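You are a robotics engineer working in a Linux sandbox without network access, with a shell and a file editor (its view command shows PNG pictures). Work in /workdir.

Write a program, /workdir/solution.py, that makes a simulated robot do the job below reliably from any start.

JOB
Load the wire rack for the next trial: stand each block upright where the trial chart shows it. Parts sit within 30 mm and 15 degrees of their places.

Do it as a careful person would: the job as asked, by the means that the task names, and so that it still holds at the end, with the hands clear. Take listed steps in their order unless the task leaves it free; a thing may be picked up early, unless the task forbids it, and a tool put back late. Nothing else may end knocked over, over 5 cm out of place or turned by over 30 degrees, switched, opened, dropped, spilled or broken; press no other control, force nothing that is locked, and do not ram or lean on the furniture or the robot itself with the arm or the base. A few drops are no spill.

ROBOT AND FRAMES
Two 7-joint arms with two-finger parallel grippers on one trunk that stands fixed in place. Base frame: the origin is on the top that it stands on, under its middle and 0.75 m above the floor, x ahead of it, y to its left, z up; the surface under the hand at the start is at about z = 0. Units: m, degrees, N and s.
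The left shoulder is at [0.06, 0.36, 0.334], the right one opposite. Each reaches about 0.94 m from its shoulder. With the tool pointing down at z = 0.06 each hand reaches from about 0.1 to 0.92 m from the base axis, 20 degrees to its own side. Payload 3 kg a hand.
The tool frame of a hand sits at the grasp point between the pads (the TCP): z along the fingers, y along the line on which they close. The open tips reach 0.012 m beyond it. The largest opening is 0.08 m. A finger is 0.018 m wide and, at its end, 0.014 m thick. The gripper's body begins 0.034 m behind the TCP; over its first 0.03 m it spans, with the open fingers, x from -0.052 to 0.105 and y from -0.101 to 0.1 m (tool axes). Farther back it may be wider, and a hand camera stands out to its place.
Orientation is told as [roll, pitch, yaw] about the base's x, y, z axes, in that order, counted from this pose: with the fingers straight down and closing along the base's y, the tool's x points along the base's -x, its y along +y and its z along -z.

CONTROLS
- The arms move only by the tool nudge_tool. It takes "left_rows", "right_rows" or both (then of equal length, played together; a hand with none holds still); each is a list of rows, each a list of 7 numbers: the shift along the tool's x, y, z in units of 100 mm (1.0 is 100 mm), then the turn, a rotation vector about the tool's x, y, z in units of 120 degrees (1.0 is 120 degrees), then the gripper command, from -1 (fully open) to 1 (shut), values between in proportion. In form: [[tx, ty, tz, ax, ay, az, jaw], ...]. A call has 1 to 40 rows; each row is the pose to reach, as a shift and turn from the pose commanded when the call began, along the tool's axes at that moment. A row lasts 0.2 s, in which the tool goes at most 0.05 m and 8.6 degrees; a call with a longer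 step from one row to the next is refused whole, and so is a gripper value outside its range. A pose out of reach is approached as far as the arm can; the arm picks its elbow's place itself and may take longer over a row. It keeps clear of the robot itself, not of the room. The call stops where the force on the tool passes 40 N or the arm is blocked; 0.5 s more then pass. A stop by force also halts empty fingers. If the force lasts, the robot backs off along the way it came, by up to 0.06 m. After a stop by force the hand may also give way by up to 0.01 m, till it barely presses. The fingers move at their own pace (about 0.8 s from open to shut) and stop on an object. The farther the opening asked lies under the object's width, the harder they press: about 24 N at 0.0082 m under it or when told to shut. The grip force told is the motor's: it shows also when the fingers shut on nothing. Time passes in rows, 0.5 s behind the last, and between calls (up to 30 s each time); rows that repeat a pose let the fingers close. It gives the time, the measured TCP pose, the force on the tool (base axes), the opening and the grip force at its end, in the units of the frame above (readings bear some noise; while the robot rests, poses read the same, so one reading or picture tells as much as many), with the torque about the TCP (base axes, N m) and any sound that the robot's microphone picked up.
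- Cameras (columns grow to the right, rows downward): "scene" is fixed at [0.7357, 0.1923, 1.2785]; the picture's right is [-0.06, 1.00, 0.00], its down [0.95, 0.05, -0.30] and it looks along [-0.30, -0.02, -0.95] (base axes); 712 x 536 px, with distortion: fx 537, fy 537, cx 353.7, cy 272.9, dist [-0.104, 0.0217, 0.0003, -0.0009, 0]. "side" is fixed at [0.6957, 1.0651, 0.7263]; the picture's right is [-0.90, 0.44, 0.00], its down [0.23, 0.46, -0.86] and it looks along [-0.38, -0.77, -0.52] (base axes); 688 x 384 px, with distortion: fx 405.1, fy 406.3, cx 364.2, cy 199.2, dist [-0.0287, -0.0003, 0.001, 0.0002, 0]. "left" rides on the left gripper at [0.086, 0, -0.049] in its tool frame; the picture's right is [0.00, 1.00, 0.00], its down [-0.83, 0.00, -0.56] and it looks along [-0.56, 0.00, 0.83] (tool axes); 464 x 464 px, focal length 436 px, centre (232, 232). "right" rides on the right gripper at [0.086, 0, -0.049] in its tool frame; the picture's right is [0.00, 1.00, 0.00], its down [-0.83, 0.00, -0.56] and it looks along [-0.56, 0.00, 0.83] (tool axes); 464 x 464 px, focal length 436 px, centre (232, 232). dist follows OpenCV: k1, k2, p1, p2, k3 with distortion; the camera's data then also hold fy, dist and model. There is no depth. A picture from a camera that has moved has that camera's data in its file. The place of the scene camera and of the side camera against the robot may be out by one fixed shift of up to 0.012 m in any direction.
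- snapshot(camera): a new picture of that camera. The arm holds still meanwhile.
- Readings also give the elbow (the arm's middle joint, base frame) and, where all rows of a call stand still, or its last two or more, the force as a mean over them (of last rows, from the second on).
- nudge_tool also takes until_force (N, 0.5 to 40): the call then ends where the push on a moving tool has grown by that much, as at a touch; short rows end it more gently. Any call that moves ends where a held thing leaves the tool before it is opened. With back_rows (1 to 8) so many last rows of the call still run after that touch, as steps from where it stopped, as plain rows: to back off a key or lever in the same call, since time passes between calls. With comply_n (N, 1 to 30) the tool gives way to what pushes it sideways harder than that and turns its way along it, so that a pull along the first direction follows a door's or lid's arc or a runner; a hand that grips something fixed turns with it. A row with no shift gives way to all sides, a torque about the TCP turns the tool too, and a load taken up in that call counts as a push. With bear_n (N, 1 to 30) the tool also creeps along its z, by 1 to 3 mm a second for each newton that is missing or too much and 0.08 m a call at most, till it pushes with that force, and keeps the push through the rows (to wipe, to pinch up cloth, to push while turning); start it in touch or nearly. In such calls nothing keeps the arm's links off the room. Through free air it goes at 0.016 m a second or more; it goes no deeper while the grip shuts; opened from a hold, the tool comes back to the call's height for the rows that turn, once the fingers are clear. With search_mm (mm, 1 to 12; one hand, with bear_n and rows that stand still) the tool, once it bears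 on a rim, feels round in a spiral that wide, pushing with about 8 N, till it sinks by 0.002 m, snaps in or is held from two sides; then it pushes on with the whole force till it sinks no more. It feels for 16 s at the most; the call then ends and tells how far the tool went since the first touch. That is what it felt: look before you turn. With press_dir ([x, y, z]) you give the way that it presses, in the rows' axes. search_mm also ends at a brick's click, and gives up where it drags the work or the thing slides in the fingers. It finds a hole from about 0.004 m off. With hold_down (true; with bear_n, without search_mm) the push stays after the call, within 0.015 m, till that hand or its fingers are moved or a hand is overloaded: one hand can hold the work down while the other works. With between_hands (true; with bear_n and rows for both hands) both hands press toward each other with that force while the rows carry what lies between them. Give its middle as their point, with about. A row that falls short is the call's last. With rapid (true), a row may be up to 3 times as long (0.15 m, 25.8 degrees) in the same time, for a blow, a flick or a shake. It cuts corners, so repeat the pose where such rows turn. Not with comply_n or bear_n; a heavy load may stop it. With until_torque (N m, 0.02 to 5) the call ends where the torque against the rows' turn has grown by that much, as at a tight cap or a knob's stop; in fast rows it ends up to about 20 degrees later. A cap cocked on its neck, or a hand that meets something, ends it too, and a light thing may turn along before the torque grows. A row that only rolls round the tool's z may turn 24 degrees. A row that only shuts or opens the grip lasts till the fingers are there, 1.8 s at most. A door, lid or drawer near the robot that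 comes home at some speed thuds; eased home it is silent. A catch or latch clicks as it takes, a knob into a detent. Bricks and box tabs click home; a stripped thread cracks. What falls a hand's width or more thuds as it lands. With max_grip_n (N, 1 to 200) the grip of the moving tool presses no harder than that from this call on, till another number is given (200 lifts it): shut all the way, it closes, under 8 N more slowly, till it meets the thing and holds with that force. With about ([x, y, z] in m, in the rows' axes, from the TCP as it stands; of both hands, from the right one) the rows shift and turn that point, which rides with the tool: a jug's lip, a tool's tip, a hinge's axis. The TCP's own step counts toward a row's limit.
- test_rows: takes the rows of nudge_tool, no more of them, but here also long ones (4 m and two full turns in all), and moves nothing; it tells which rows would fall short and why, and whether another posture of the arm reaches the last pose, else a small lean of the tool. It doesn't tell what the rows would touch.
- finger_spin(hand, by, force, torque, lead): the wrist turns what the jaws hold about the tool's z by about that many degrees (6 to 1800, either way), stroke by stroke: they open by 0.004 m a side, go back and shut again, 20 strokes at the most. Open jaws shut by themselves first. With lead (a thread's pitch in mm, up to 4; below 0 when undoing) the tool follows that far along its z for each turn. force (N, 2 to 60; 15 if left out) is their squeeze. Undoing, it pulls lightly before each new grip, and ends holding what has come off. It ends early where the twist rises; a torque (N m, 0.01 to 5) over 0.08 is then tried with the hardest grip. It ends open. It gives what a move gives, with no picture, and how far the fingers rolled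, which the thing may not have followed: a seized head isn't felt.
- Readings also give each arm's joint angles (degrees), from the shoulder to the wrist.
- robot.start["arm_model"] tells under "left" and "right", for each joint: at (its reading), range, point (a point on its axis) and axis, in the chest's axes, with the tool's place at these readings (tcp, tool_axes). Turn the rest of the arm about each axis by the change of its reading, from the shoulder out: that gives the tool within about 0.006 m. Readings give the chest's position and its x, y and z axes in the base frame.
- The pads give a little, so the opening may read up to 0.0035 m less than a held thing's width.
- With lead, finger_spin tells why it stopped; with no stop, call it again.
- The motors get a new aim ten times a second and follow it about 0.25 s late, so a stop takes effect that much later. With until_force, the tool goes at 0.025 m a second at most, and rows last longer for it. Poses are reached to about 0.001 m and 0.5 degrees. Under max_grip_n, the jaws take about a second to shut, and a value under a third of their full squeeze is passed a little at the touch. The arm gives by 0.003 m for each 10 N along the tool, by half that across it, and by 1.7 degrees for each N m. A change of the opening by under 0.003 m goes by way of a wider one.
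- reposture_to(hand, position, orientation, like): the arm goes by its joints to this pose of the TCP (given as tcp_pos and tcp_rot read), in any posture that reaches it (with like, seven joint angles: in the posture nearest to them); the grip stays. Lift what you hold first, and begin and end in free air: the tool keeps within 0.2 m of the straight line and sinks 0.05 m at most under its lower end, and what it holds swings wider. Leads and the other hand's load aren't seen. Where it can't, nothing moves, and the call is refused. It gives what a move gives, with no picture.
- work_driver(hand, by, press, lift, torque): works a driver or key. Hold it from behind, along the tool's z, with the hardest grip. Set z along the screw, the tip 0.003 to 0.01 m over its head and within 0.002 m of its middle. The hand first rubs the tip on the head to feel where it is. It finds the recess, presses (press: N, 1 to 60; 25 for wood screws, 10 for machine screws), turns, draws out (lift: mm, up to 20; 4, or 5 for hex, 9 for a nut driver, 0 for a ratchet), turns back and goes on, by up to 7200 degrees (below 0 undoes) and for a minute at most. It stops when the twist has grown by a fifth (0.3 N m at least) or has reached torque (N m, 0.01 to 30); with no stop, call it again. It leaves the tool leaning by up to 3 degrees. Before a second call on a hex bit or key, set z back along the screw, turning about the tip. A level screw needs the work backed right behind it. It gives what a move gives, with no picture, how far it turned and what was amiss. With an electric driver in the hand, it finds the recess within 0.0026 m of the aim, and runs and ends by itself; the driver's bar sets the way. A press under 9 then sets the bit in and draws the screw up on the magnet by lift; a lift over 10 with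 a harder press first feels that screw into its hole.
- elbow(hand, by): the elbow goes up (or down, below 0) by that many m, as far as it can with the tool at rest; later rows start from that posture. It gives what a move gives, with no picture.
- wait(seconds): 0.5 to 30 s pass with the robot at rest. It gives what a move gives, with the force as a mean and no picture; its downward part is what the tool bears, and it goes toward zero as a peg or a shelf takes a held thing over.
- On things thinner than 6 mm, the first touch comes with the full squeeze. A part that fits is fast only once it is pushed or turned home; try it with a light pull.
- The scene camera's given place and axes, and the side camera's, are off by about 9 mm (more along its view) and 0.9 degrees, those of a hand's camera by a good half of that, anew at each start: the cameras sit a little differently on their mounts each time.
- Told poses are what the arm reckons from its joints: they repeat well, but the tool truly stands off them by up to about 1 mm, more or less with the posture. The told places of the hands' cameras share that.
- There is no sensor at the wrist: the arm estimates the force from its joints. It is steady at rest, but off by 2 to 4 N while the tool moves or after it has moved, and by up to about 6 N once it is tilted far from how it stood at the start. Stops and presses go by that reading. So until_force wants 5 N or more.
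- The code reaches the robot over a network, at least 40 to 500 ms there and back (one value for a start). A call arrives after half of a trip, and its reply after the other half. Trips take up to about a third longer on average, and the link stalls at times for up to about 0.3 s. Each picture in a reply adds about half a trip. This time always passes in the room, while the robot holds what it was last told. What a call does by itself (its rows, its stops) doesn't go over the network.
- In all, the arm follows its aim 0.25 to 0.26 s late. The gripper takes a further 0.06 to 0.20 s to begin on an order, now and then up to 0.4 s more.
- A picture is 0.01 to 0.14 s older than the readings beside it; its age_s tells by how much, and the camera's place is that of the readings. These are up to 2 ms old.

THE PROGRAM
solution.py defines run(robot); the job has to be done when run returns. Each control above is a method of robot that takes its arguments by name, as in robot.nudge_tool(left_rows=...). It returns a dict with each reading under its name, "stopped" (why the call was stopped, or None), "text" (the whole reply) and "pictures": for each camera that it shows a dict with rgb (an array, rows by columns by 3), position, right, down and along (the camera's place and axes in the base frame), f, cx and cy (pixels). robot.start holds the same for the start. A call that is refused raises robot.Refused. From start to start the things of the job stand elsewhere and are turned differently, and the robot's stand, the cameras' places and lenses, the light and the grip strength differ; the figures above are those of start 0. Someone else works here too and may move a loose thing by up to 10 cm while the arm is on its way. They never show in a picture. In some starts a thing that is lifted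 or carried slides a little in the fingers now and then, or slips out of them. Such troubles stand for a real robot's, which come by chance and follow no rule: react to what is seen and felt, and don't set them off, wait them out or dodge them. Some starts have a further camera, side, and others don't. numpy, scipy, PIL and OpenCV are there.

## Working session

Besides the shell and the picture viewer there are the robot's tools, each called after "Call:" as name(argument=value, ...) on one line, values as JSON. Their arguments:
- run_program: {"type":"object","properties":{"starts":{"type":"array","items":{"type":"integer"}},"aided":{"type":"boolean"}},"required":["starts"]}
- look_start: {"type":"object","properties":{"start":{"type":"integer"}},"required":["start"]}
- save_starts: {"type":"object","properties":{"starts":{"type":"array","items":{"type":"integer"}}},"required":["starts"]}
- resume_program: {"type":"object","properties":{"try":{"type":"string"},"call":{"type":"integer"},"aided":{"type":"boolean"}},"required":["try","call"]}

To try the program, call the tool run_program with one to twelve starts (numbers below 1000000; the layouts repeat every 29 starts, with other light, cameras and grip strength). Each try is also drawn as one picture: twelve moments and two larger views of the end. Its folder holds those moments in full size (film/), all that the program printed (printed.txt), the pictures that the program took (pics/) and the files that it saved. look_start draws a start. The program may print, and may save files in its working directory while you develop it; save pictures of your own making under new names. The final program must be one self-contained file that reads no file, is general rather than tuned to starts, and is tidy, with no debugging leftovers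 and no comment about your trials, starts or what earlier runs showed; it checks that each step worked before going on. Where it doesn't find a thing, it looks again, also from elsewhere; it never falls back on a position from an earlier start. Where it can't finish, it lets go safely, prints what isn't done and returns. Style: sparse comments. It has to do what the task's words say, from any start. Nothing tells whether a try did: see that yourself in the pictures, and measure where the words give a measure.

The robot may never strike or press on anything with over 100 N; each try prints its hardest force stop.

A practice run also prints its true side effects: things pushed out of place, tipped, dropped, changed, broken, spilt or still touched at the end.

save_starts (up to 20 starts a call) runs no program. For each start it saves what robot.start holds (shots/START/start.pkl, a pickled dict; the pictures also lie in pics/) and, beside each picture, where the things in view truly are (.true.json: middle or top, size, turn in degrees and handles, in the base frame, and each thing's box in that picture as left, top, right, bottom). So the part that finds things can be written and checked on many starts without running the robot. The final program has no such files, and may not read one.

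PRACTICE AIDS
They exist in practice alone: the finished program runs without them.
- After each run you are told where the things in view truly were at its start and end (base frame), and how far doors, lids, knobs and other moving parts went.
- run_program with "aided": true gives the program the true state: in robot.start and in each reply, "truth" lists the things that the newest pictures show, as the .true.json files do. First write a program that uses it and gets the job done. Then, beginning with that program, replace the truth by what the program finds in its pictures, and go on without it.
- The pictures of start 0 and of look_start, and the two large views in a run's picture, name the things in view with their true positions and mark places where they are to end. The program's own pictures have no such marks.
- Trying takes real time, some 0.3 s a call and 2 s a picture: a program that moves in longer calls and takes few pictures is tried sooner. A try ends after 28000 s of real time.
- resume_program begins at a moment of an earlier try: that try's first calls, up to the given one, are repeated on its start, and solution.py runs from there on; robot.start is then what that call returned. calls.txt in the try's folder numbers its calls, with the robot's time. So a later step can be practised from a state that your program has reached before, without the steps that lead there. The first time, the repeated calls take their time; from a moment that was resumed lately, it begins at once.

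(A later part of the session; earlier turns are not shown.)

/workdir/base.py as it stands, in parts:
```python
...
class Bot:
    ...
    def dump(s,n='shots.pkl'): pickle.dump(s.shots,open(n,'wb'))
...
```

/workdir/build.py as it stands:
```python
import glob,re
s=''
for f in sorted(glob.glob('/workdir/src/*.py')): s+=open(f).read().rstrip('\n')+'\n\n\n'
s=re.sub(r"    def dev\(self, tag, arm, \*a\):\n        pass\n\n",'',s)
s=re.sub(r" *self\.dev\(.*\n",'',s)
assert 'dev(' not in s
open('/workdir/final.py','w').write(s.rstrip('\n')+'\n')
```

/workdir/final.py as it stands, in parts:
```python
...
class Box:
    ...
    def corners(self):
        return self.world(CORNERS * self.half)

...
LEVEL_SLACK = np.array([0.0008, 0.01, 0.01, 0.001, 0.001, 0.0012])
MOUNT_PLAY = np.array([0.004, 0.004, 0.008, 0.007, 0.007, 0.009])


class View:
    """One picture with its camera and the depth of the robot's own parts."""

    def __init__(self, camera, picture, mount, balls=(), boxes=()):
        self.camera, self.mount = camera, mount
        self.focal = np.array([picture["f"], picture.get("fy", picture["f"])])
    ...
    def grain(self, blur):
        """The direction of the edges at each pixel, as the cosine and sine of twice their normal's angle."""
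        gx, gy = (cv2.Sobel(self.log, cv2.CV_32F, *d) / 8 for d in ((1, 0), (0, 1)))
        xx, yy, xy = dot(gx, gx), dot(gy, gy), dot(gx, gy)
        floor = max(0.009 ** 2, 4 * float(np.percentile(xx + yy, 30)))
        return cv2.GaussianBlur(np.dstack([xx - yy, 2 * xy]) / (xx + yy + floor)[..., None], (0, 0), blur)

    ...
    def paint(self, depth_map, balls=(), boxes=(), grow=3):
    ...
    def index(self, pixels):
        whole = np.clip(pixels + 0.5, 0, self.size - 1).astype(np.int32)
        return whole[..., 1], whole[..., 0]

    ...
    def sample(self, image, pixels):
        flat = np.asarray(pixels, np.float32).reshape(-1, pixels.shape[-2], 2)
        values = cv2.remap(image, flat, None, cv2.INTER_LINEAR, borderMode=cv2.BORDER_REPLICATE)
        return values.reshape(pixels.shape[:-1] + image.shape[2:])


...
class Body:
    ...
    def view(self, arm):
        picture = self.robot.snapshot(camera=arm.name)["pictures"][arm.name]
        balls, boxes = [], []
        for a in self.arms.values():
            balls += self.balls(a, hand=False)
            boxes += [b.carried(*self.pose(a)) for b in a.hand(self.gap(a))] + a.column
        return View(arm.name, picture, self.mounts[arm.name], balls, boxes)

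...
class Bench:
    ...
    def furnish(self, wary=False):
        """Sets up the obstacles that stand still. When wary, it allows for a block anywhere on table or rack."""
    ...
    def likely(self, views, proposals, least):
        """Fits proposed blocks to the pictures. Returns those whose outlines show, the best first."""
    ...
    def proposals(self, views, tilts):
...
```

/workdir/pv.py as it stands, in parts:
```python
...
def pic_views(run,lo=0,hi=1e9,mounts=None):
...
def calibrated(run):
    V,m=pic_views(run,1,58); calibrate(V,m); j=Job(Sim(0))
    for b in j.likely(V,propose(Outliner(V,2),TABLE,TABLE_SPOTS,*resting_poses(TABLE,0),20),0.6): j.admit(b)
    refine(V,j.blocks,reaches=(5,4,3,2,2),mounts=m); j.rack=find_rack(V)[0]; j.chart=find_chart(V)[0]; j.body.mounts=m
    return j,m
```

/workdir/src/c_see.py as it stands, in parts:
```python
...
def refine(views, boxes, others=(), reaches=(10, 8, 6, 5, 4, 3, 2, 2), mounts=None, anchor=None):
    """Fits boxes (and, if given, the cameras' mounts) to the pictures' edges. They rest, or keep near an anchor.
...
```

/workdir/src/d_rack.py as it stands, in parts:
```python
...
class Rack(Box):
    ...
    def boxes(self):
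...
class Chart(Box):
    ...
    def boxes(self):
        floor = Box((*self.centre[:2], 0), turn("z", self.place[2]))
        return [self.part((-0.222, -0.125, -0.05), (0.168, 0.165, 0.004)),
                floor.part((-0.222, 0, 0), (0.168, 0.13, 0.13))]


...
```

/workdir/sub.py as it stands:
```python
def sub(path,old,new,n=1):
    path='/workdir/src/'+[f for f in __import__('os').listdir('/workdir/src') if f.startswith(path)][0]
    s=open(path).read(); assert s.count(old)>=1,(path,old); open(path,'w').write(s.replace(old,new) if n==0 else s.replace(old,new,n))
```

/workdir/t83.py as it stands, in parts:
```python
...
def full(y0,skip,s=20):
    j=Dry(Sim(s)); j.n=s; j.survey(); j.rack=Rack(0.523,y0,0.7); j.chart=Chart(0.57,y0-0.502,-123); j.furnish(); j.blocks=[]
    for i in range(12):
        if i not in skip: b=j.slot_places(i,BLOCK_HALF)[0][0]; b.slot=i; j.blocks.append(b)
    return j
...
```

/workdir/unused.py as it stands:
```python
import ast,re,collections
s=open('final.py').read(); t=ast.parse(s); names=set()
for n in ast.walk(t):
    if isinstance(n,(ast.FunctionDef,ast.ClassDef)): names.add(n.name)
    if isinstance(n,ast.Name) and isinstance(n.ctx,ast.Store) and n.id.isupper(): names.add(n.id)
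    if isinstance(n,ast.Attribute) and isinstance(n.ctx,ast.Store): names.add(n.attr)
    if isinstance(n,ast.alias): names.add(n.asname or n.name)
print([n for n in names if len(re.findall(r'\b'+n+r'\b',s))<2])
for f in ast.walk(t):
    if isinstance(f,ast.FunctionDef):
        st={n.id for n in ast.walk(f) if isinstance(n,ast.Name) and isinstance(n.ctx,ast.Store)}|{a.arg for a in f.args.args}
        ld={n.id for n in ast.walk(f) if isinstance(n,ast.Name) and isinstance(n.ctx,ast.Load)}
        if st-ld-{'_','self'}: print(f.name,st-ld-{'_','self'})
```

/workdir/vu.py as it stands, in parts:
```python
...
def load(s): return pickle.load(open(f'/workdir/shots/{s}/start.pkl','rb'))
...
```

View /workdir/v/e1.png

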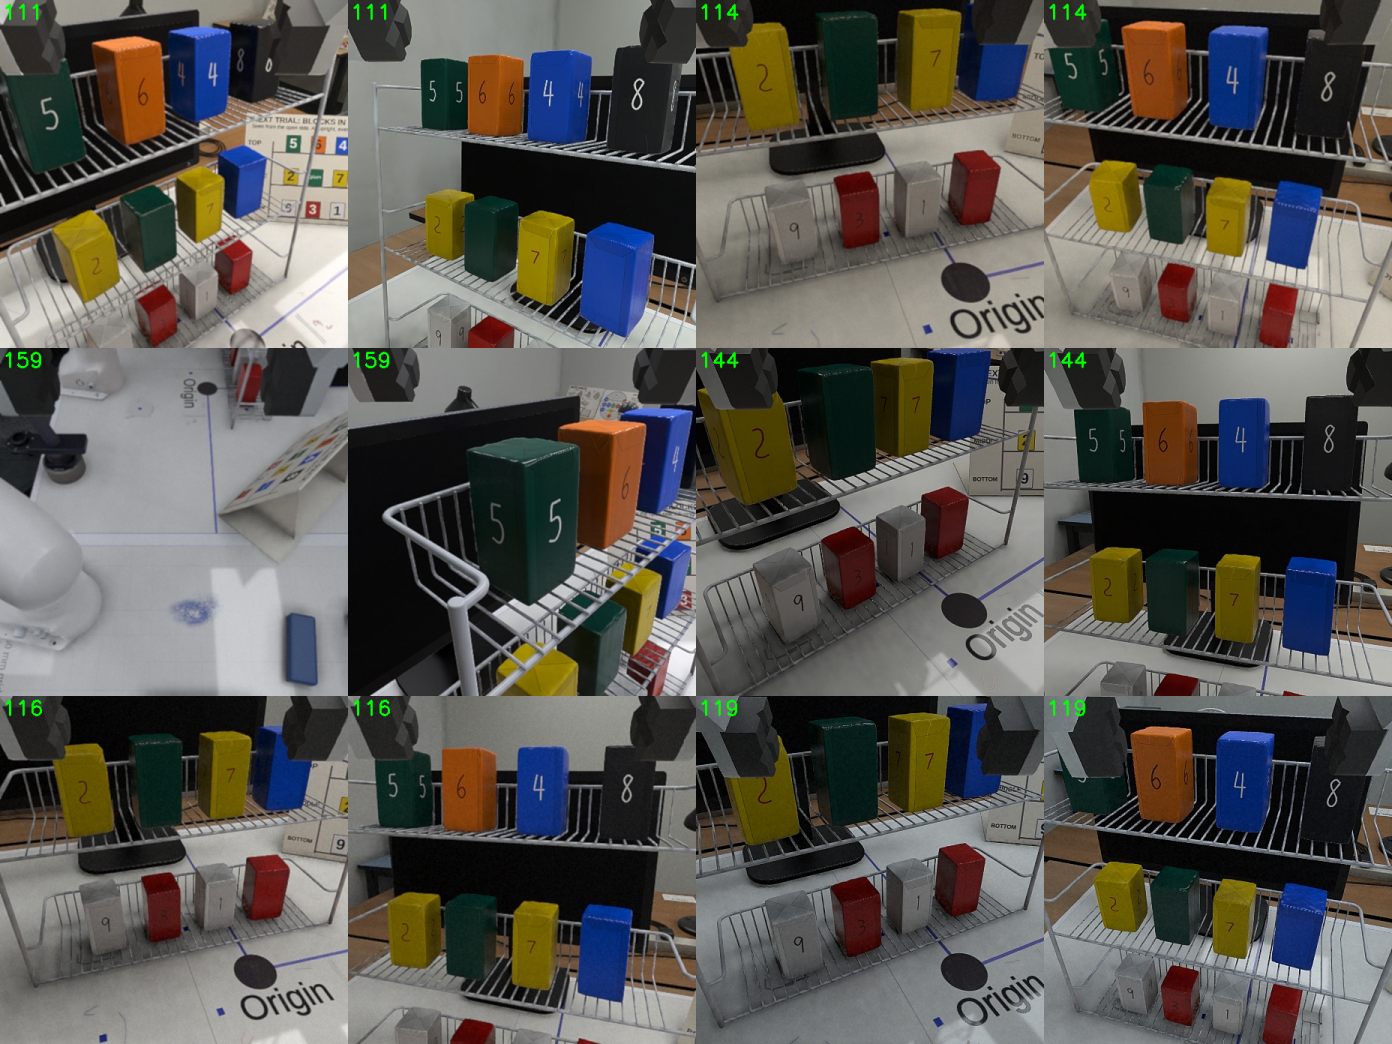

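```bash
cd /workdir; L=runs/023_start118/.link; ls $L | sed 's/[0-9]*$//' | sort | uniq -c; for f in $(ls $L | grep answer | sort -V | tail -2); do echo $f; head -c 300 $L/$f | strings | head -5; done; cat pv.py; sed -n '/^class View/,/^def calibrate/p' src/c_see.py; sed -n '/^class Outliner/,$p' src/c_see.py
```

```text
    123 answer
    122 call
      1 pid
      1 up
answer121
answer122
# views from a run's own pictures
from rec import *
from sim import Sim,Dry
from PIL import Image
def pic_views(run,lo=0,hi=1e9,mounts=None):
    mounts=mounts or {c:np.zeros(6) for c in SIDES}; A={h:Arm(h,load(0)) for h in SIDES}; V=[]
    for f in sorted(glob.glob(run+'/pics/*.png'),key=lambda f:int(os.path.basename(f).split('_')[0])):
        n,c=os.path.basename(f)[:-4].split('_'); n=int(n)
        if n and lo<=n<=hi and c in SIDES:
            p=json.load(open(f[:-4]+'.json')); p['rgb']=np.array(Image.open(f).convert('RGB'))
            R=np.array([p['right'],p['down'],p['along']]).T@CAMERA_AXES.T; t=p['position']-R@CAMERA_AT
            v=View(c,p,mounts[c],[],[b.carried(t,R) for b in A[c].hand(0.08)]+A['left'].column+A['right'].column); v.n=n; V.append(v)
    return V,mounts
def calibrated(run):
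    V,m=pic_views(run,1,58); calibrate(V,m); j=Job(Sim(0))
    for b in j.likely(V,propose(Outliner(V,2),TABLE,TABLE_SPOTS,*resting_poses(TABLE,0),20),0.6): j.admit(b)
    refine(V,j.blocks,reaches=(5,4,3,2,2),mounts=m); j.rack=find_rack(V)[0]; j.chart=find_chart(V)[0]; j.body.mounts=m
    return j,m
class View:
    """One picture with its camera and the depth of the robot's own parts."""

    def __init__(self, camera, picture, mount, balls=(), boxes=()):
        self.camera, self.mount = camera, mount
        self.focal = np.array([picture["f"], picture.get("fy", picture["f"])])
        self.middle = np.array([picture["cx"], picture["cy"]]) - 0.5
        self.origin = np.array(picture["position"], float)
        self.told_axes = np.array([picture["right"], picture["down"], picture["along"]], float).T
        rgb = np.ascontiguousarray(picture["rgb"], np.uint8)
        if "dist" in picture:
            K = np.array([[self.focal[0], 0, self.middle[0]], [0, self.focal[1], self.middle[1]], [0, 0, 1]])
            rgb = cv2.undistort(rgb, K, np.array(picture["dist"], float))
        self.rgb, self.size = rgb, np.array(rgb.shape[1::-1])
        self.log = cv2.GaussianBlur(np.log(rgb.astype(np.float32) + 25), (0, 0), 0.9)
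        self.robot_depth = self.paint(np.full(rgb.shape[:2], 9, np.float32), balls, boxes)

    def grain(self, blur):
        """The direction of the edges at each pixel, as the cosine and sine of twice their normal's angle."""
        gx, gy = (cv2.Sobel(self.log, cv2.CV_32F, *d) / 8 for d in ((1, 0), (0, 1)))
        xx, yy, xy = dot(gx, gx), dot(gy, gy), dot(gx, gy)
        floor = max(0.009 ** 2, 4 * float(np.percentile(xx + yy, 30)))
        return cv2.GaussianBlur(np.dstack([xx - yy, 2 * xy]) / (xx + yy + floor)[..., None], (0, 0), blur)

    def pose(self):
        return self.origin + self.told_axes @ self.mount[:3], self.told_axes @ from_rotvec(self.mount[3:])

    def project(self, points):
        origin, axes = self.pose()
        seen = (points - origin) @ axes
        depth = seen[..., 2]
        return seen[..., :2] / np.maximum(depth, 0.01)[..., None] * self.focal + self.middle, depth

    def rays(self, pixels):
        flat = (pixels - self.middle) / self.focal
        return np.concatenate([flat, np.ones_like(flat[..., :1])], -1) @ self.pose()[1].T

    def paint(self, depth_map, balls=(), boxes=(), grow=3):
        shapes = []
        for centre, radius in balls:
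            ring = np.linspace(0, 2 * np.pi, 16, endpoint=False)[:, None]
            ray = centre - self.pose()[0]
            if norm(ray) > 1.2 * radius:
                a = unit(np.cross(ray, (0.3, 0.9, 0.1)))
                shapes.append(centre + radius * (np.cos(ring) * a + np.sin(ring) * np.cross(unit(ray), a)))
        for points in shapes + [b.corners() for b in boxes]:
            pixels, depth = self.project(points)
            if depth.min() > 0.01:
                hull = cv2.convexHull(np.clip(pixels, -5000, 5000).round().astype(np.int32))
                mask = np.zeros(depth_map.shape, np.uint8)
                cv2.fillConvexPoly(mask, hull, 1)
                cv2.polylines(mask, [hull], True, 1, 2 * grow)
                np.minimum(depth_map, depth.mean(), out=depth_map, where=mask > 0)
        return depth_map

    def index(self, pixels):
        whole = np.clip(pixels + 0.5, 0, self.size - 1).astype(np.int32)
        return whole[..., 1], whole[..., 0]

    def open_at(self, pixels, depth, depth_map=None, border=2):
        depth_map = self.robot_depth if depth_map is None else depth_map
        inside = ((pixels >= border) & (pixels < self.size - 1 - border)).all(-1)
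        return inside & (depth > 0.03) & (depth < depth_map[self.index(pixels)])

    def sees(self, points, others=()):
        return self.open_at(*self.project(points)) & in_sight(self.pose()[0], points, others)

    def sample(self, image, pixels):
        flat = np.asarray(pixels, np.float32).reshape(-1, pixels.shape[-2], 2)
        values = cv2.remap(image, flat, None, cv2.INTER_LINEAR, borderMode=cv2.BORDER_REPLICATE)
        return values.reshape(pixels.shape[:-1] + image.shape[2:])


def calibrate(views, mounts):
class Outliner:
    """Scores box poses by how well their edges lie along the edges of some pictures."""

    def __init__(self, views, blur, known=()):
        self.known = known
        self.layers = [(view, view.grain(blur(view) if callable(blur) else blur),
                        view.paint(view.robot_depth.copy(), boxes=known, grow=2)) for view in views]

    def score(self, centres, axes, half=BLOCK_HALF, marks=(0.25, 0.75)):
        total, weight = np.zeros(len(centres)), np.zeros(len(centres))
        offsets = (CORNERS * half) @ axes.T
        for view, grain, depth_map in self.layers:
            pixel, depth = view.project(centres)
            near = np.flatnonzero((depth > 0.06) & (abs(pixel - view.middle) < view.size * 0.55).all(-1))
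            corners = view.project(centres[near, None] + offsets)[0].astype(np.float32)
            a = corners[:, EDGES[:, 0]]
            d = corners[:, EDGES[:, 1]] - a
            square = dot(d, d) + 1e-6
            cos2, sin2 = (d[..., 1] ** 2 - d[..., 0] ** 2) / square, -2 * d[..., 0] * d[..., 1] / square
            faces = faces_seen((view.pose()[0] - centres[near]) @ axes, half)
            worth = np.array([0, 1, 0.5])[faces] * np.minimum(np.sqrt(square) / 25, 1) / (7 * len(marks))
            for t in marks:
                at = a + t * d
                w = worth * view.open_at(at, depth[near, None] - 0.02, depth_map)
                g = grain[view.index(at)]
                total[near] += dot(w, g[..., 0] * cos2 + g[..., 1] * sin2)
                weight[near] += w.sum(-1)
        return total / (weight + 0.5)


def edge_matches(view, box, others, reach):
    """Points on a box's visible edges, the edges' normals in the picture, and how far off the real edges lie."""
    corners = box.corners()
    faces = faces_seen(box.local(view.pose()[0]), box.half)
    edges = EDGES[faces > 0]
    t = np.linspace(0.12, 0.88, 15).reshape(3, 5)[None, :, :, None]
    points = corners[edges[:, 0], None, None] * (1 - t) + corners[edges[:, 1], None, None] * t
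    pixels, depth = view.project(points)
    run = pixels[:, -1, -1] - pixels[:, 0, 0]
    normal = np.repeat(unit(run)[:, None, ::-1] * (1, -1), 3, 1)
    use = view.sees(points, others).all(-1) & (norm(run) > 7)[:, None]
    outer = np.repeat((faces[faces > 0] == 1)[:, None], 3, 1)[use]
    points, pixels, normal, depth = points[use][:, 2], pixels[use], normal[use], depth[use][:, 2]
    if not len(points):
        return None
    scale = np.maximum(view.focal[0] / depth / 1000, 1)[:, None]
    steps = np.linspace(-reach - 1, reach + 1, int(4 * reach) + 5)
    across = pixels[:, :, None] + (scale * steps)[:, None, :, None] * normal[:, None, None]
    profile = view.sample(view.log, across).mean(1)
    slope = norm(profile[:, 3:] - profile[:, :-3]) / 1.5
    steps = (steps[3:] + steps[:-3]) / 2
    peaks = (slope[:, 1:-1] >= slope[:, :-2]) & (slope[:, 1:-1] >= slope[:, 2:])
    merit = peaks * np.sqrt(slope[:, 1:-1]) / (1 + 1.5 * (steps[1:-1] / reach) ** 2)
    row, k = np.arange(len(points)), merit.argmax(1) + 1
    before, top, after = slope[row, k - 1], slope[row, k], slope[row, k + 1]
    shift = steps[k] + 0.25 * np.clip((after - before) / (2 * top - before - after + 1e-9), -1, 1)
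    beside = pixels[:, :, None] + (scale * (shift[:, None] + FLANKS))[:, None, :, None] * normal[:, None, None]
    flanks = np.median(view.sample(view.log, beside).mean(1).reshape(len(points), 2, -1, 3), 2)
    contrast = norm(flanks[:, 0] - flanks[:, 1])
    step = np.clip(contrast / (2 * top + 1e-6), 0, 1)  # a wire looks the same on both sides
    trust = peaks.any(1) * step / (1 + (0.012 / (top + 1e-6)) ** 2) / (1 + outer * (0.06 / (contrast + 1e-6)) ** 2)
    return points, normal, shift, scale[:, 0], trust, np.where(outer, 1, 0.35)


def refine(views, boxes, others=(), reaches=(10, 8, 6, 5, 4, 3, 2, 2), mounts=None, anchor=None):
    """Fits boxes (and, if given, the cameras' mounts) to the pictures' edges. They rest, or keep near an anchor.

    Returns for each box the share of its outline that was found and the amount of it in view."""
    names = list(mounts or ())
    count = 9 * len(boxes) + 6 * len(names)
    for reach in reaches:
        H, g = np.zeros((count, count)), np.zeros(count)
        found, shown = np.zeros(len(boxes)), np.zeros(len(boxes))
        for i, box in enumerate(boxes):
            own = np.arange(9 * i, 9 * i + 9)
            rest = [b for b in [*boxes, *others] if b is not box]
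            offsets = np.reshape([b.centre - box.centre for b in rest], (-1, 3))
            radii = np.array([norm(b.half) + norm(box.half) for b in rest])
            for view in views:
                pixel, depth = view.project(box.centre)
                if depth < 0.05 or (abs(pixel - view.middle) > view.size * 0.6).any():
                    continue
                near = norm(np.cross(offsets, unit(view.origin - box.centre))) < radii
                match = edge_matches(view, box, list(itertools.compress(rest, near)), reach)
                if match is None:
                    continue
                points, normal, shift, scale, trust, worth = match
                origin, axes = view.pose()
                seen = (points - origin) @ axes
                lever = normal * view.focal / (seen[:, 2] * scale)[:, None]
                by_seen = np.column_stack([lever, -dot(lever, seen[:, :2]) / seen[:, 2]])
                by_point = by_seen @ axes.T
                J = [by_point, np.cross(points - box.centre, by_point),
                     by_point @ box.axes * box.local(points) / box.half]
                columns = own
                if view.camera in names:
                    J += [-by_seen, np.cross(by_seen, seen)]
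                    columns = np.r_[own, 9 * len(boxes) + 6 * names.index(view.camera) + np.arange(6)]
                J = np.hstack(J)
                w = trust * worth / (1 + (shift / (0.4 * reach)) ** 2) * 0.5
                H[np.ix_(columns, columns)] += (J.T * w) @ J
                g[columns] += J.T @ (w * shift)
                found[i] += (worth * trust / (1 + (shift / (0.7 * reach)) ** 4)).sum()
                shown[i] += worth.sum()
            J, miss = box.tie_to(anchor) if anchor else box.tie_to_level()
            H[np.ix_(own, own)] += J.T @ J + np.diag(np.repeat([0.02, 0.3, 0.02], 3) ** -2.0)
            g[own] += J.T @ miss
        for k, name in enumerate(names):
            own = 9 * len(boxes) + 6 * k + np.arange(6)
            H[own, own] += MOUNT_PLAY ** -2
            g[own] -= MOUNT_PLAY ** -2 * mounts[name]
        step = np.linalg.solve(H, g)
        for box, d in zip(boxes, step[:9 * len(boxes)].reshape(-1, 9)):
            box.centre, box.axes, box.half = box.centre + d[:3], from_rotvec(d[3:6]) @ box.axes, box.half + d[6:]
        for name, d in zip(names, step[9 * len(boxes):].reshape(-1, 6)):
            mounts[name] += d
    return found / (shown + 1e-9), shown / 20


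class Block(Box):
    """A block and the level that it rests on: a frame whose xy plane is the table or a shelf."""

    def __init__(self, centre, axes, level, half=BLOCK_HALF):
        super().__init__(centre, axes, half)
        self.level, self.slot, self.outline, self.mismatch = level, None, None, None
        self.sides, self.strips, self.numbered = [], [], [True] * 4
        self.flat = abs(level.axes[:, 2] @ self.axes).max() > 0.9975

    def put(self, box):
        self.centre, self.axes, self.half = box.centre, box.axes, box.half

    def turned(self, axis="z", degrees=0):
        """The same box with its sides named anew."""
        R = turn(axis, degrees)
        return Block(self.centre, self.axes @ R, self.level, self.half @ abs(R))

    def upright(self):
        return self.axes[:, 2] @ self.level.axes[:, 2] > 0.98

    def settled(self):
        """The same block, raised or lowered till it touches its level."""
        up = self.level.axes[:, 2]
        sink = self.level.local(self.centre)[2] - abs(up @ self.axes) @ self.half
        return Block(self.centre - sink * up, self.axes, self.level, self.half)

    def tie_to(self, anchor):
        miss = np.r_[anchor.centre - self.centre, to_rotvec(anchor.axes @ self.axes.T), anchor.half - self.half]
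        return np.diag(1 / ANCHOR_SLACK), miss / ANCHOR_SLACK

    def tie_to_level(self):
        """The lowest corner touches the level, a face too unless the block leans, and the size is the usual one."""
        up = self.level.axes[:, 2]
        rise = up @ self.axes
        k = abs(rise).argmax()
        J, miss = np.zeros((6, 9)), np.zeros(6)
        J[0, :3], J[0, 6:], miss[0] = up, -abs(rise), abs(rise) @ self.half - self.level.local(self.centre)[2]
        if self.flat:
            J[1:3, 3:6] = self.level.axes[:, :2].T
            miss[1:3] = J[1:3, 3:6] @ np.cross(self.axes[:, k] * np.sign(rise[k]), up)
        J[3:, 6:], miss[3:] = np.eye(3), BLOCK_HALF - self.half
        return J / LEVEL_SLACK[:, None], miss / LEVEL_SLACK


def resting_poses(level, tilt):
    """The height of the middle of a block that rests tilted by some degrees, and the turns to try for it."""
    yaws = {0: range(0, 90, 13), 90: range(0, 180, 12)}.get(tilt, range(0, 360, 12))
    return abs(turn("y", tilt)[2]) @ BLOCK_HALF, [level.axes @ turn("yz", (tilt, yaw)) for yaw in yaws]


def propose(outliner, level, spots, height, turns, most):
    """The best block poses on a level, one for each place, among the given spots (level xy)."""
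    centres = level.world(np.column_stack([spots, np.full(len(spots), height)]))
    for box in outliner.known:
        centres = centres[box.distance(centres) > 0.02]
    scores = np.array([outliner.score(centres, axes) for axes in turns])
    best, blocks = scores.max(0), []
    while len(blocks) < most and best.max(initial=0) > 0.15:
        i = best.argmax()
        blocks.append(Block(centres[i], turns[scores[:, i].argmax()], level))
        best[norm(centres - centres[i]) < 0.03] = 0
    return blocks

bash: strings: command not found
bash: strings: command not found
```

```bash
cd /workdir; export OMP_NUM_THREADS=1; grep -n "\.log\b\|robot_depth\|\.grain(\|\.paint(\|\.sample(\|depth_map" src/*.py | grep -v "^src/c_see.py:\(5[0-9]\|6[0-9]\|7[0-9]\):" | cut -c1-190; sed -n '/^class RodFinder/,/^def find/p' src/d_rack.py | head -50
cat > mem.py <<'EOF'
from pv import *
import resource
def rss(t): print(t,resource.getrusage(0).ru_maxrss//1024,'MB',f'{time.process_time():.0f}s',flush=True)
rss('base'); run=sys.argv[1]
j,m=calibrated(run); rss('calibrated'); j.furnish()
V,_=pic_views(run,1,135,m); rss(f'{len(V)} views')
refine(V,j.blocks,j.rack.boxes(),(3,2,2),m)
P=j.likely(V,list(j.proposals(V,(0,90))),0.45); rss('search')
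pickle.dump((np.array([b.corners() for b in j.blocks]),j.rack.place,j.chart.place,np.array([b.centre for b in P]),m),open(sys.argv[2],'wb'))
EOF
python mem.py runs/023_start119 m119a.pkl > e_a.txt 2>&1 & python mem.py runs/023_start116 m116a.pkl; wait; cat e_a.txt
```

```text
src/c_see.py:23:        self.log = cv2.GaussianBlur(np.log(rgb.astype(np.float32) + 25), (0, 0), 0.9)
src/c_see.py:24:        self.robot_depth = self.paint(np.full(rgb.shape[:2], 9, np.float32), balls, boxes)
src/c_see.py:28:        gx, gy = (cv2.Sobel(self.log, cv2.CV_32F, *d) / 8 for d in ((1, 0), (0, 1)))
src/c_see.py:46:    def paint(self, depth_map, balls=(), boxes=(), grow=3):
src/c_see.py:86:        grey, clear_of_robot = view.rgb.mean(-1).astype(np.uint8), (view.robot_depth > 8).astype(np.uint8)
src/c_see.py:126:        self.layers = [(view, view.grain(blur(view) if callable(blur) else blur),
src/c_see.py:127:                        view.paint(view.robot_depth.copy(), boxes=known, grow=2)) for view in views]
src/c_see.py:132:        for view, grain, depth_map in self.layers:
src/c_see.py:144:                w = worth * view.open_at(at, depth[near, None] - 0.02, depth_map)
src/c_see.py:169:    profile = view.sample(view.log, across).mean(1)
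src/c_see.py:178:    flanks = np.median(view.sample(view.log, beside).mean(1).reshape(len(points), 2, -1, 3), 2)
src/d_rack.py:71:        for view, grain, depth_map in self.layers:
src/d_rack.py:75:            g = (view.sample(grain, pixels + across) + view.sample(grain, pixels - across)) / 2
src/d_rack.py:76:            seen = view.open_at(pixels, depth, depth_map)
src/d_rack.py:123:        darkest = cv2.erode(view.log.min(-1), np.ones((5, 5)))
src/d_read.py:28:                self.sharpness, self.image = sharpness, cv2.pyrDown(view.sample(view.rgb, pixels).astype(np.float32))
src/d_read.py:40:    return np.r_[(rgb - rgb.mean()) / (rgb.mean() + 15), 0.25 * np.log(rgb.max() + 15)]
src/d_read.py:48:            profile = np.log(strip.image.mean((1, 2)) + 15)
class RodFinder:
    """Scores the places of a thing by how well its straight parts lie along the edges of some pictures."""

    def __init__(self, kind, views, blur, known=()):
        self.kind, self.views, self.known = kind, views, known
        self.layers = Outliner(views, blur, known).layers
        self.ends = np.array([rod[:2] for rod in kind.RODS])
        self.radii, self.weights = np.array([rod[2:] for rod in kind.RODS]).T

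    def score(self, ends, radii, marks=12):
        """The summed fit of each rod, and the amount of it in view."""
        run = ends[..., 1:, :] - ends[..., :1, :]
        points = ends[..., :1, :] + np.linspace(0.03, 0.97, marks)[:, None] * run
        total, shown = 0, 0
        for view, grain, depth_map in self.layers:
            pixels, depth = view.project(points)
            normal = unit(view.project(points + 0.002 * run)[0] - pixels)[..., ::-1] * (1, -1)
            across = normal * (radii[..., None] * view.focal[0] / np.maximum(depth, 0.05))[..., None]
            g = (view.sample(grain, pixels + across) + view.sample(grain, pixels - across)) / 2
            seen = view.open_at(pixels, depth, depth_map)
            nx, ny = normal[..., 0], normal[..., 1]
            total = total + (seen * (g[..., 0] * (nx * nx - ny * ny) + g[..., 1] * 2 * nx * ny)).mean(-1)
            shown = shown + seen.mean(-1)
        return total, shown

    def fit(self, places):
        total, shown = self.score(np.array([self.kind(*place).world(self.ends) for place in places]), self.radii)
        return total @ self.weights / (shown @ self.weights + 1)

    def settle(self, place, steps):
        for step in steps:
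            places = place + grid_points((-1, -1, -1), (2, 2, 2), 1) * (step, step, 250 * step)
            scores = self.fit(places)
            place = places[scores.argmax()]
        return place, scores.max()

    def best(self, places, steps=(0.004, 0.004, 0.002)):
        """The thing at the best of some rough places, and its score."""
        place, _ = max((self.settle(place, steps) for place in places), key=lambda found: found[1])
        fine = RodFinder(self.kind, self.views, 0.7, self.known)
        place, score = fine.settle(place, (0.002, 0.001, 0.001, 0.0005, 0.0005))
        return self.kind(*place), score


def find_rack(views):
base 99 MB 1s
calibrated 287 MB 15s
31 views 287 MB 16s
search 352 MB 46s
base 99 MB 1s
calibrated 295 MB 16s
32 views 295 MB 16s
search 357 MB 48s
```

```bash
cd /workdir; export OMP_NUM_THREADS=1; cp solution.py solution_v023.py; sed -n 118,132p src/d_rack.py; cat > ed4.py <<'EOF'
from sub import sub
sub('c_','''MOUNT_PLAY = np.array([0.004, 0.004, 0.008, 0.007, 0.007, 0.009])
''','''MOUNT_PLAY = np.array([0.004, 0.004, 0.008, 0.007, 0.007, 0.009])
FINE = np.float32(1 / 5000)


def packed(image):
    """An image in 16-bit steps of FINE, which halves its memory."""
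    return np.rint(image / FINE).astype(np.int16)
''')
sub('c_','''        self.log = cv2.GaussianBlur(np.log(rgb.astype(np.float32) + 25), (0, 0), 0.9)
        self.robot_depth = self.paint(np.full(rgb.shape[:2], 9, np.float32), balls, boxes)
''','''        self.log = packed(cv2.GaussianBlur(np.log(rgb.astype(np.float32) + 25), (0, 0), 0.9))
        self.robot_depth = self.paint(np.full(rgb.shape[:2], 9), balls, boxes)
''')
sub('c_','cv2.Sobel(self.log, cv2.CV_32F, *d)','cv2.Sobel(FINE * self.log, cv2.CV_32F, *d)')
sub('c_','return cv2.GaussianBlur(np.dstack([xx - yy, 2 * xy]) / (xx + yy + floor)[..., None], (0, 0), blur)',
 'return packed(cv2.GaussianBlur(np.dstack([xx - yy, 2 * xy]) / (xx + yy + floor)[..., None], (0, 0), blur))')
sub('c_','''        shapes = []
        for centre, radius in balls:''','''        depth_map, shapes = depth_map.astype(np.float32), []
        for centre, radius in balls:''')
sub('c_','''        return depth_map

''','''        return depth_map.astype(np.float16)

''')
sub('c_','view.paint(view.robot_depth.copy(), boxes=known','view.paint(view.robot_depth, boxes=known')
sub('c_','g = grain[view.index(at)]','g = FINE * grain[view.index(at)]')
sub('c_','profile = view.sample(view.log, across).mean(1)','profile = FINE * view.sample(view.log, across).mean(1)')
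sub('c_','flanks = np.median(view.sample(view.log, beside)','flanks = FINE * np.median(view.sample(view.log, beside)')
sub('d_rack','g = (view.sample(grain, pixels + across) + view.sample(grain, pixels - across)) / 2','g = FINE / 2 * (view.sample(grain, pixels + across) + view.sample(grain, pixels - across))')
sub('d_rack','cv2.erode(view.log.min(-1),','cv2.erode(FINE * view.log.min(-1),')
EOF
python ed4.py; python build.py; awk 'length>120' final.py; grep -n "\.log\b" final.py | grep -v "np.log" | cut -c1-130
python mem.py runs/023_start119 m119b.pkl > e_a.txt 2>&1 & python mem.py runs/023_start116 m116b.pkl; wait; cat e_a.txt; python - <<'EOF'
import pickle,numpy as np
for n in (116,119):
    a,b=(pickle.load(open(f'/workdir/m{n}{k}.pkl','rb')) for k in 'ab')
    print(n,a[0].shape,b[0].shape,'blocks',abs(np.sort(a[0].mean(1),0)-np.sort(b[0].mean(1),0)).max().round(5),'corners',abs(a[0]-b[0]).max().round(5),'rack',np.subtract(a[1],b[1]).round(4),'chart',np.subtract(a[2],b[2]).round(4),'props',len(a[3]),len(b[3]),'mount',max(abs(a[4][k]-b[4][k]).max() for k in a[4]).round(6))
EOF
```

```text
    step, shape = 0.005, (180, 400)
    spots = np.indices(shape).reshape(2, -1).T * step + (0.1, -1)
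    heights = Chart(0, 0, 0).world(TILES[::4])[:, 2]
    total, count = np.zeros((2, 3, len(spots)))
    for view in views:
        darkest = cv2.erode(view.log.min(-1), np.ones((5, 5)))
        dye = np.clip(np.percentile(darkest, 75) - darkest - 0.4, 0, 0.8)
        for row, z in enumerate(heights):
            pixels, depth = view.project(np.column_stack([spots, np.full(len(spots), z)]))
            seen = view.open_at(pixels, depth)
            total[row] += seen * dye[view.index(pixels)]
            count[row] += seen
    dyed = (total / (count + 0.3)).reshape(3, *shape)
    merit, turns, places = np.full(len(spots), -9.0), np.zeros(len(spots)), []
    for yaw in range(-180, 180, 3):
323:        gx, gy = (cv2.Sobel(FINE * self.log, cv2.CV_32F, *d) / 8 for d in ((1, 0), (0, 1)))
464:    profile = FINE * view.sample(view.log, across).mean(1)
473:    flanks = FINE * np.median(view.sample(view.log, beside).mean(1).reshape(len(points), 2, -1, 3), 2)
721:        darkest = cv2.erode(FINE * view.log.min(-1), np.ones((5, 5)))
base 100 MB 1s
calibrated 235 MB 15s
31 views 235 MB 16s
search 267 MB 53s
base 100 MB 1s
calibrated 235 MB 16s
32 views 235 MB 17s
search 271 MB 48s
116 (11, 8, 3) (11, 8, 3) blocks 2e-05 corners 6e-05 rack [0. 0. 0.] chart [0. 0. 0.] props 8 9 mount 2.6e-05
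119 (11, 8, 3) (11, 8, 3) blocks 3e-05 corners 0.13934 rack [ 0. -0.  0.] chart [0. 0. 0.] props 10 10 mount 3.4e-05
```

```bash
cd /workdir; python unused.py; cp final.py solution.py; cp -r src src_bak8; python -c "import runpy; print('run' in runpy.run_path('solution.py'))"
```

```text
['__bool__']
True
```

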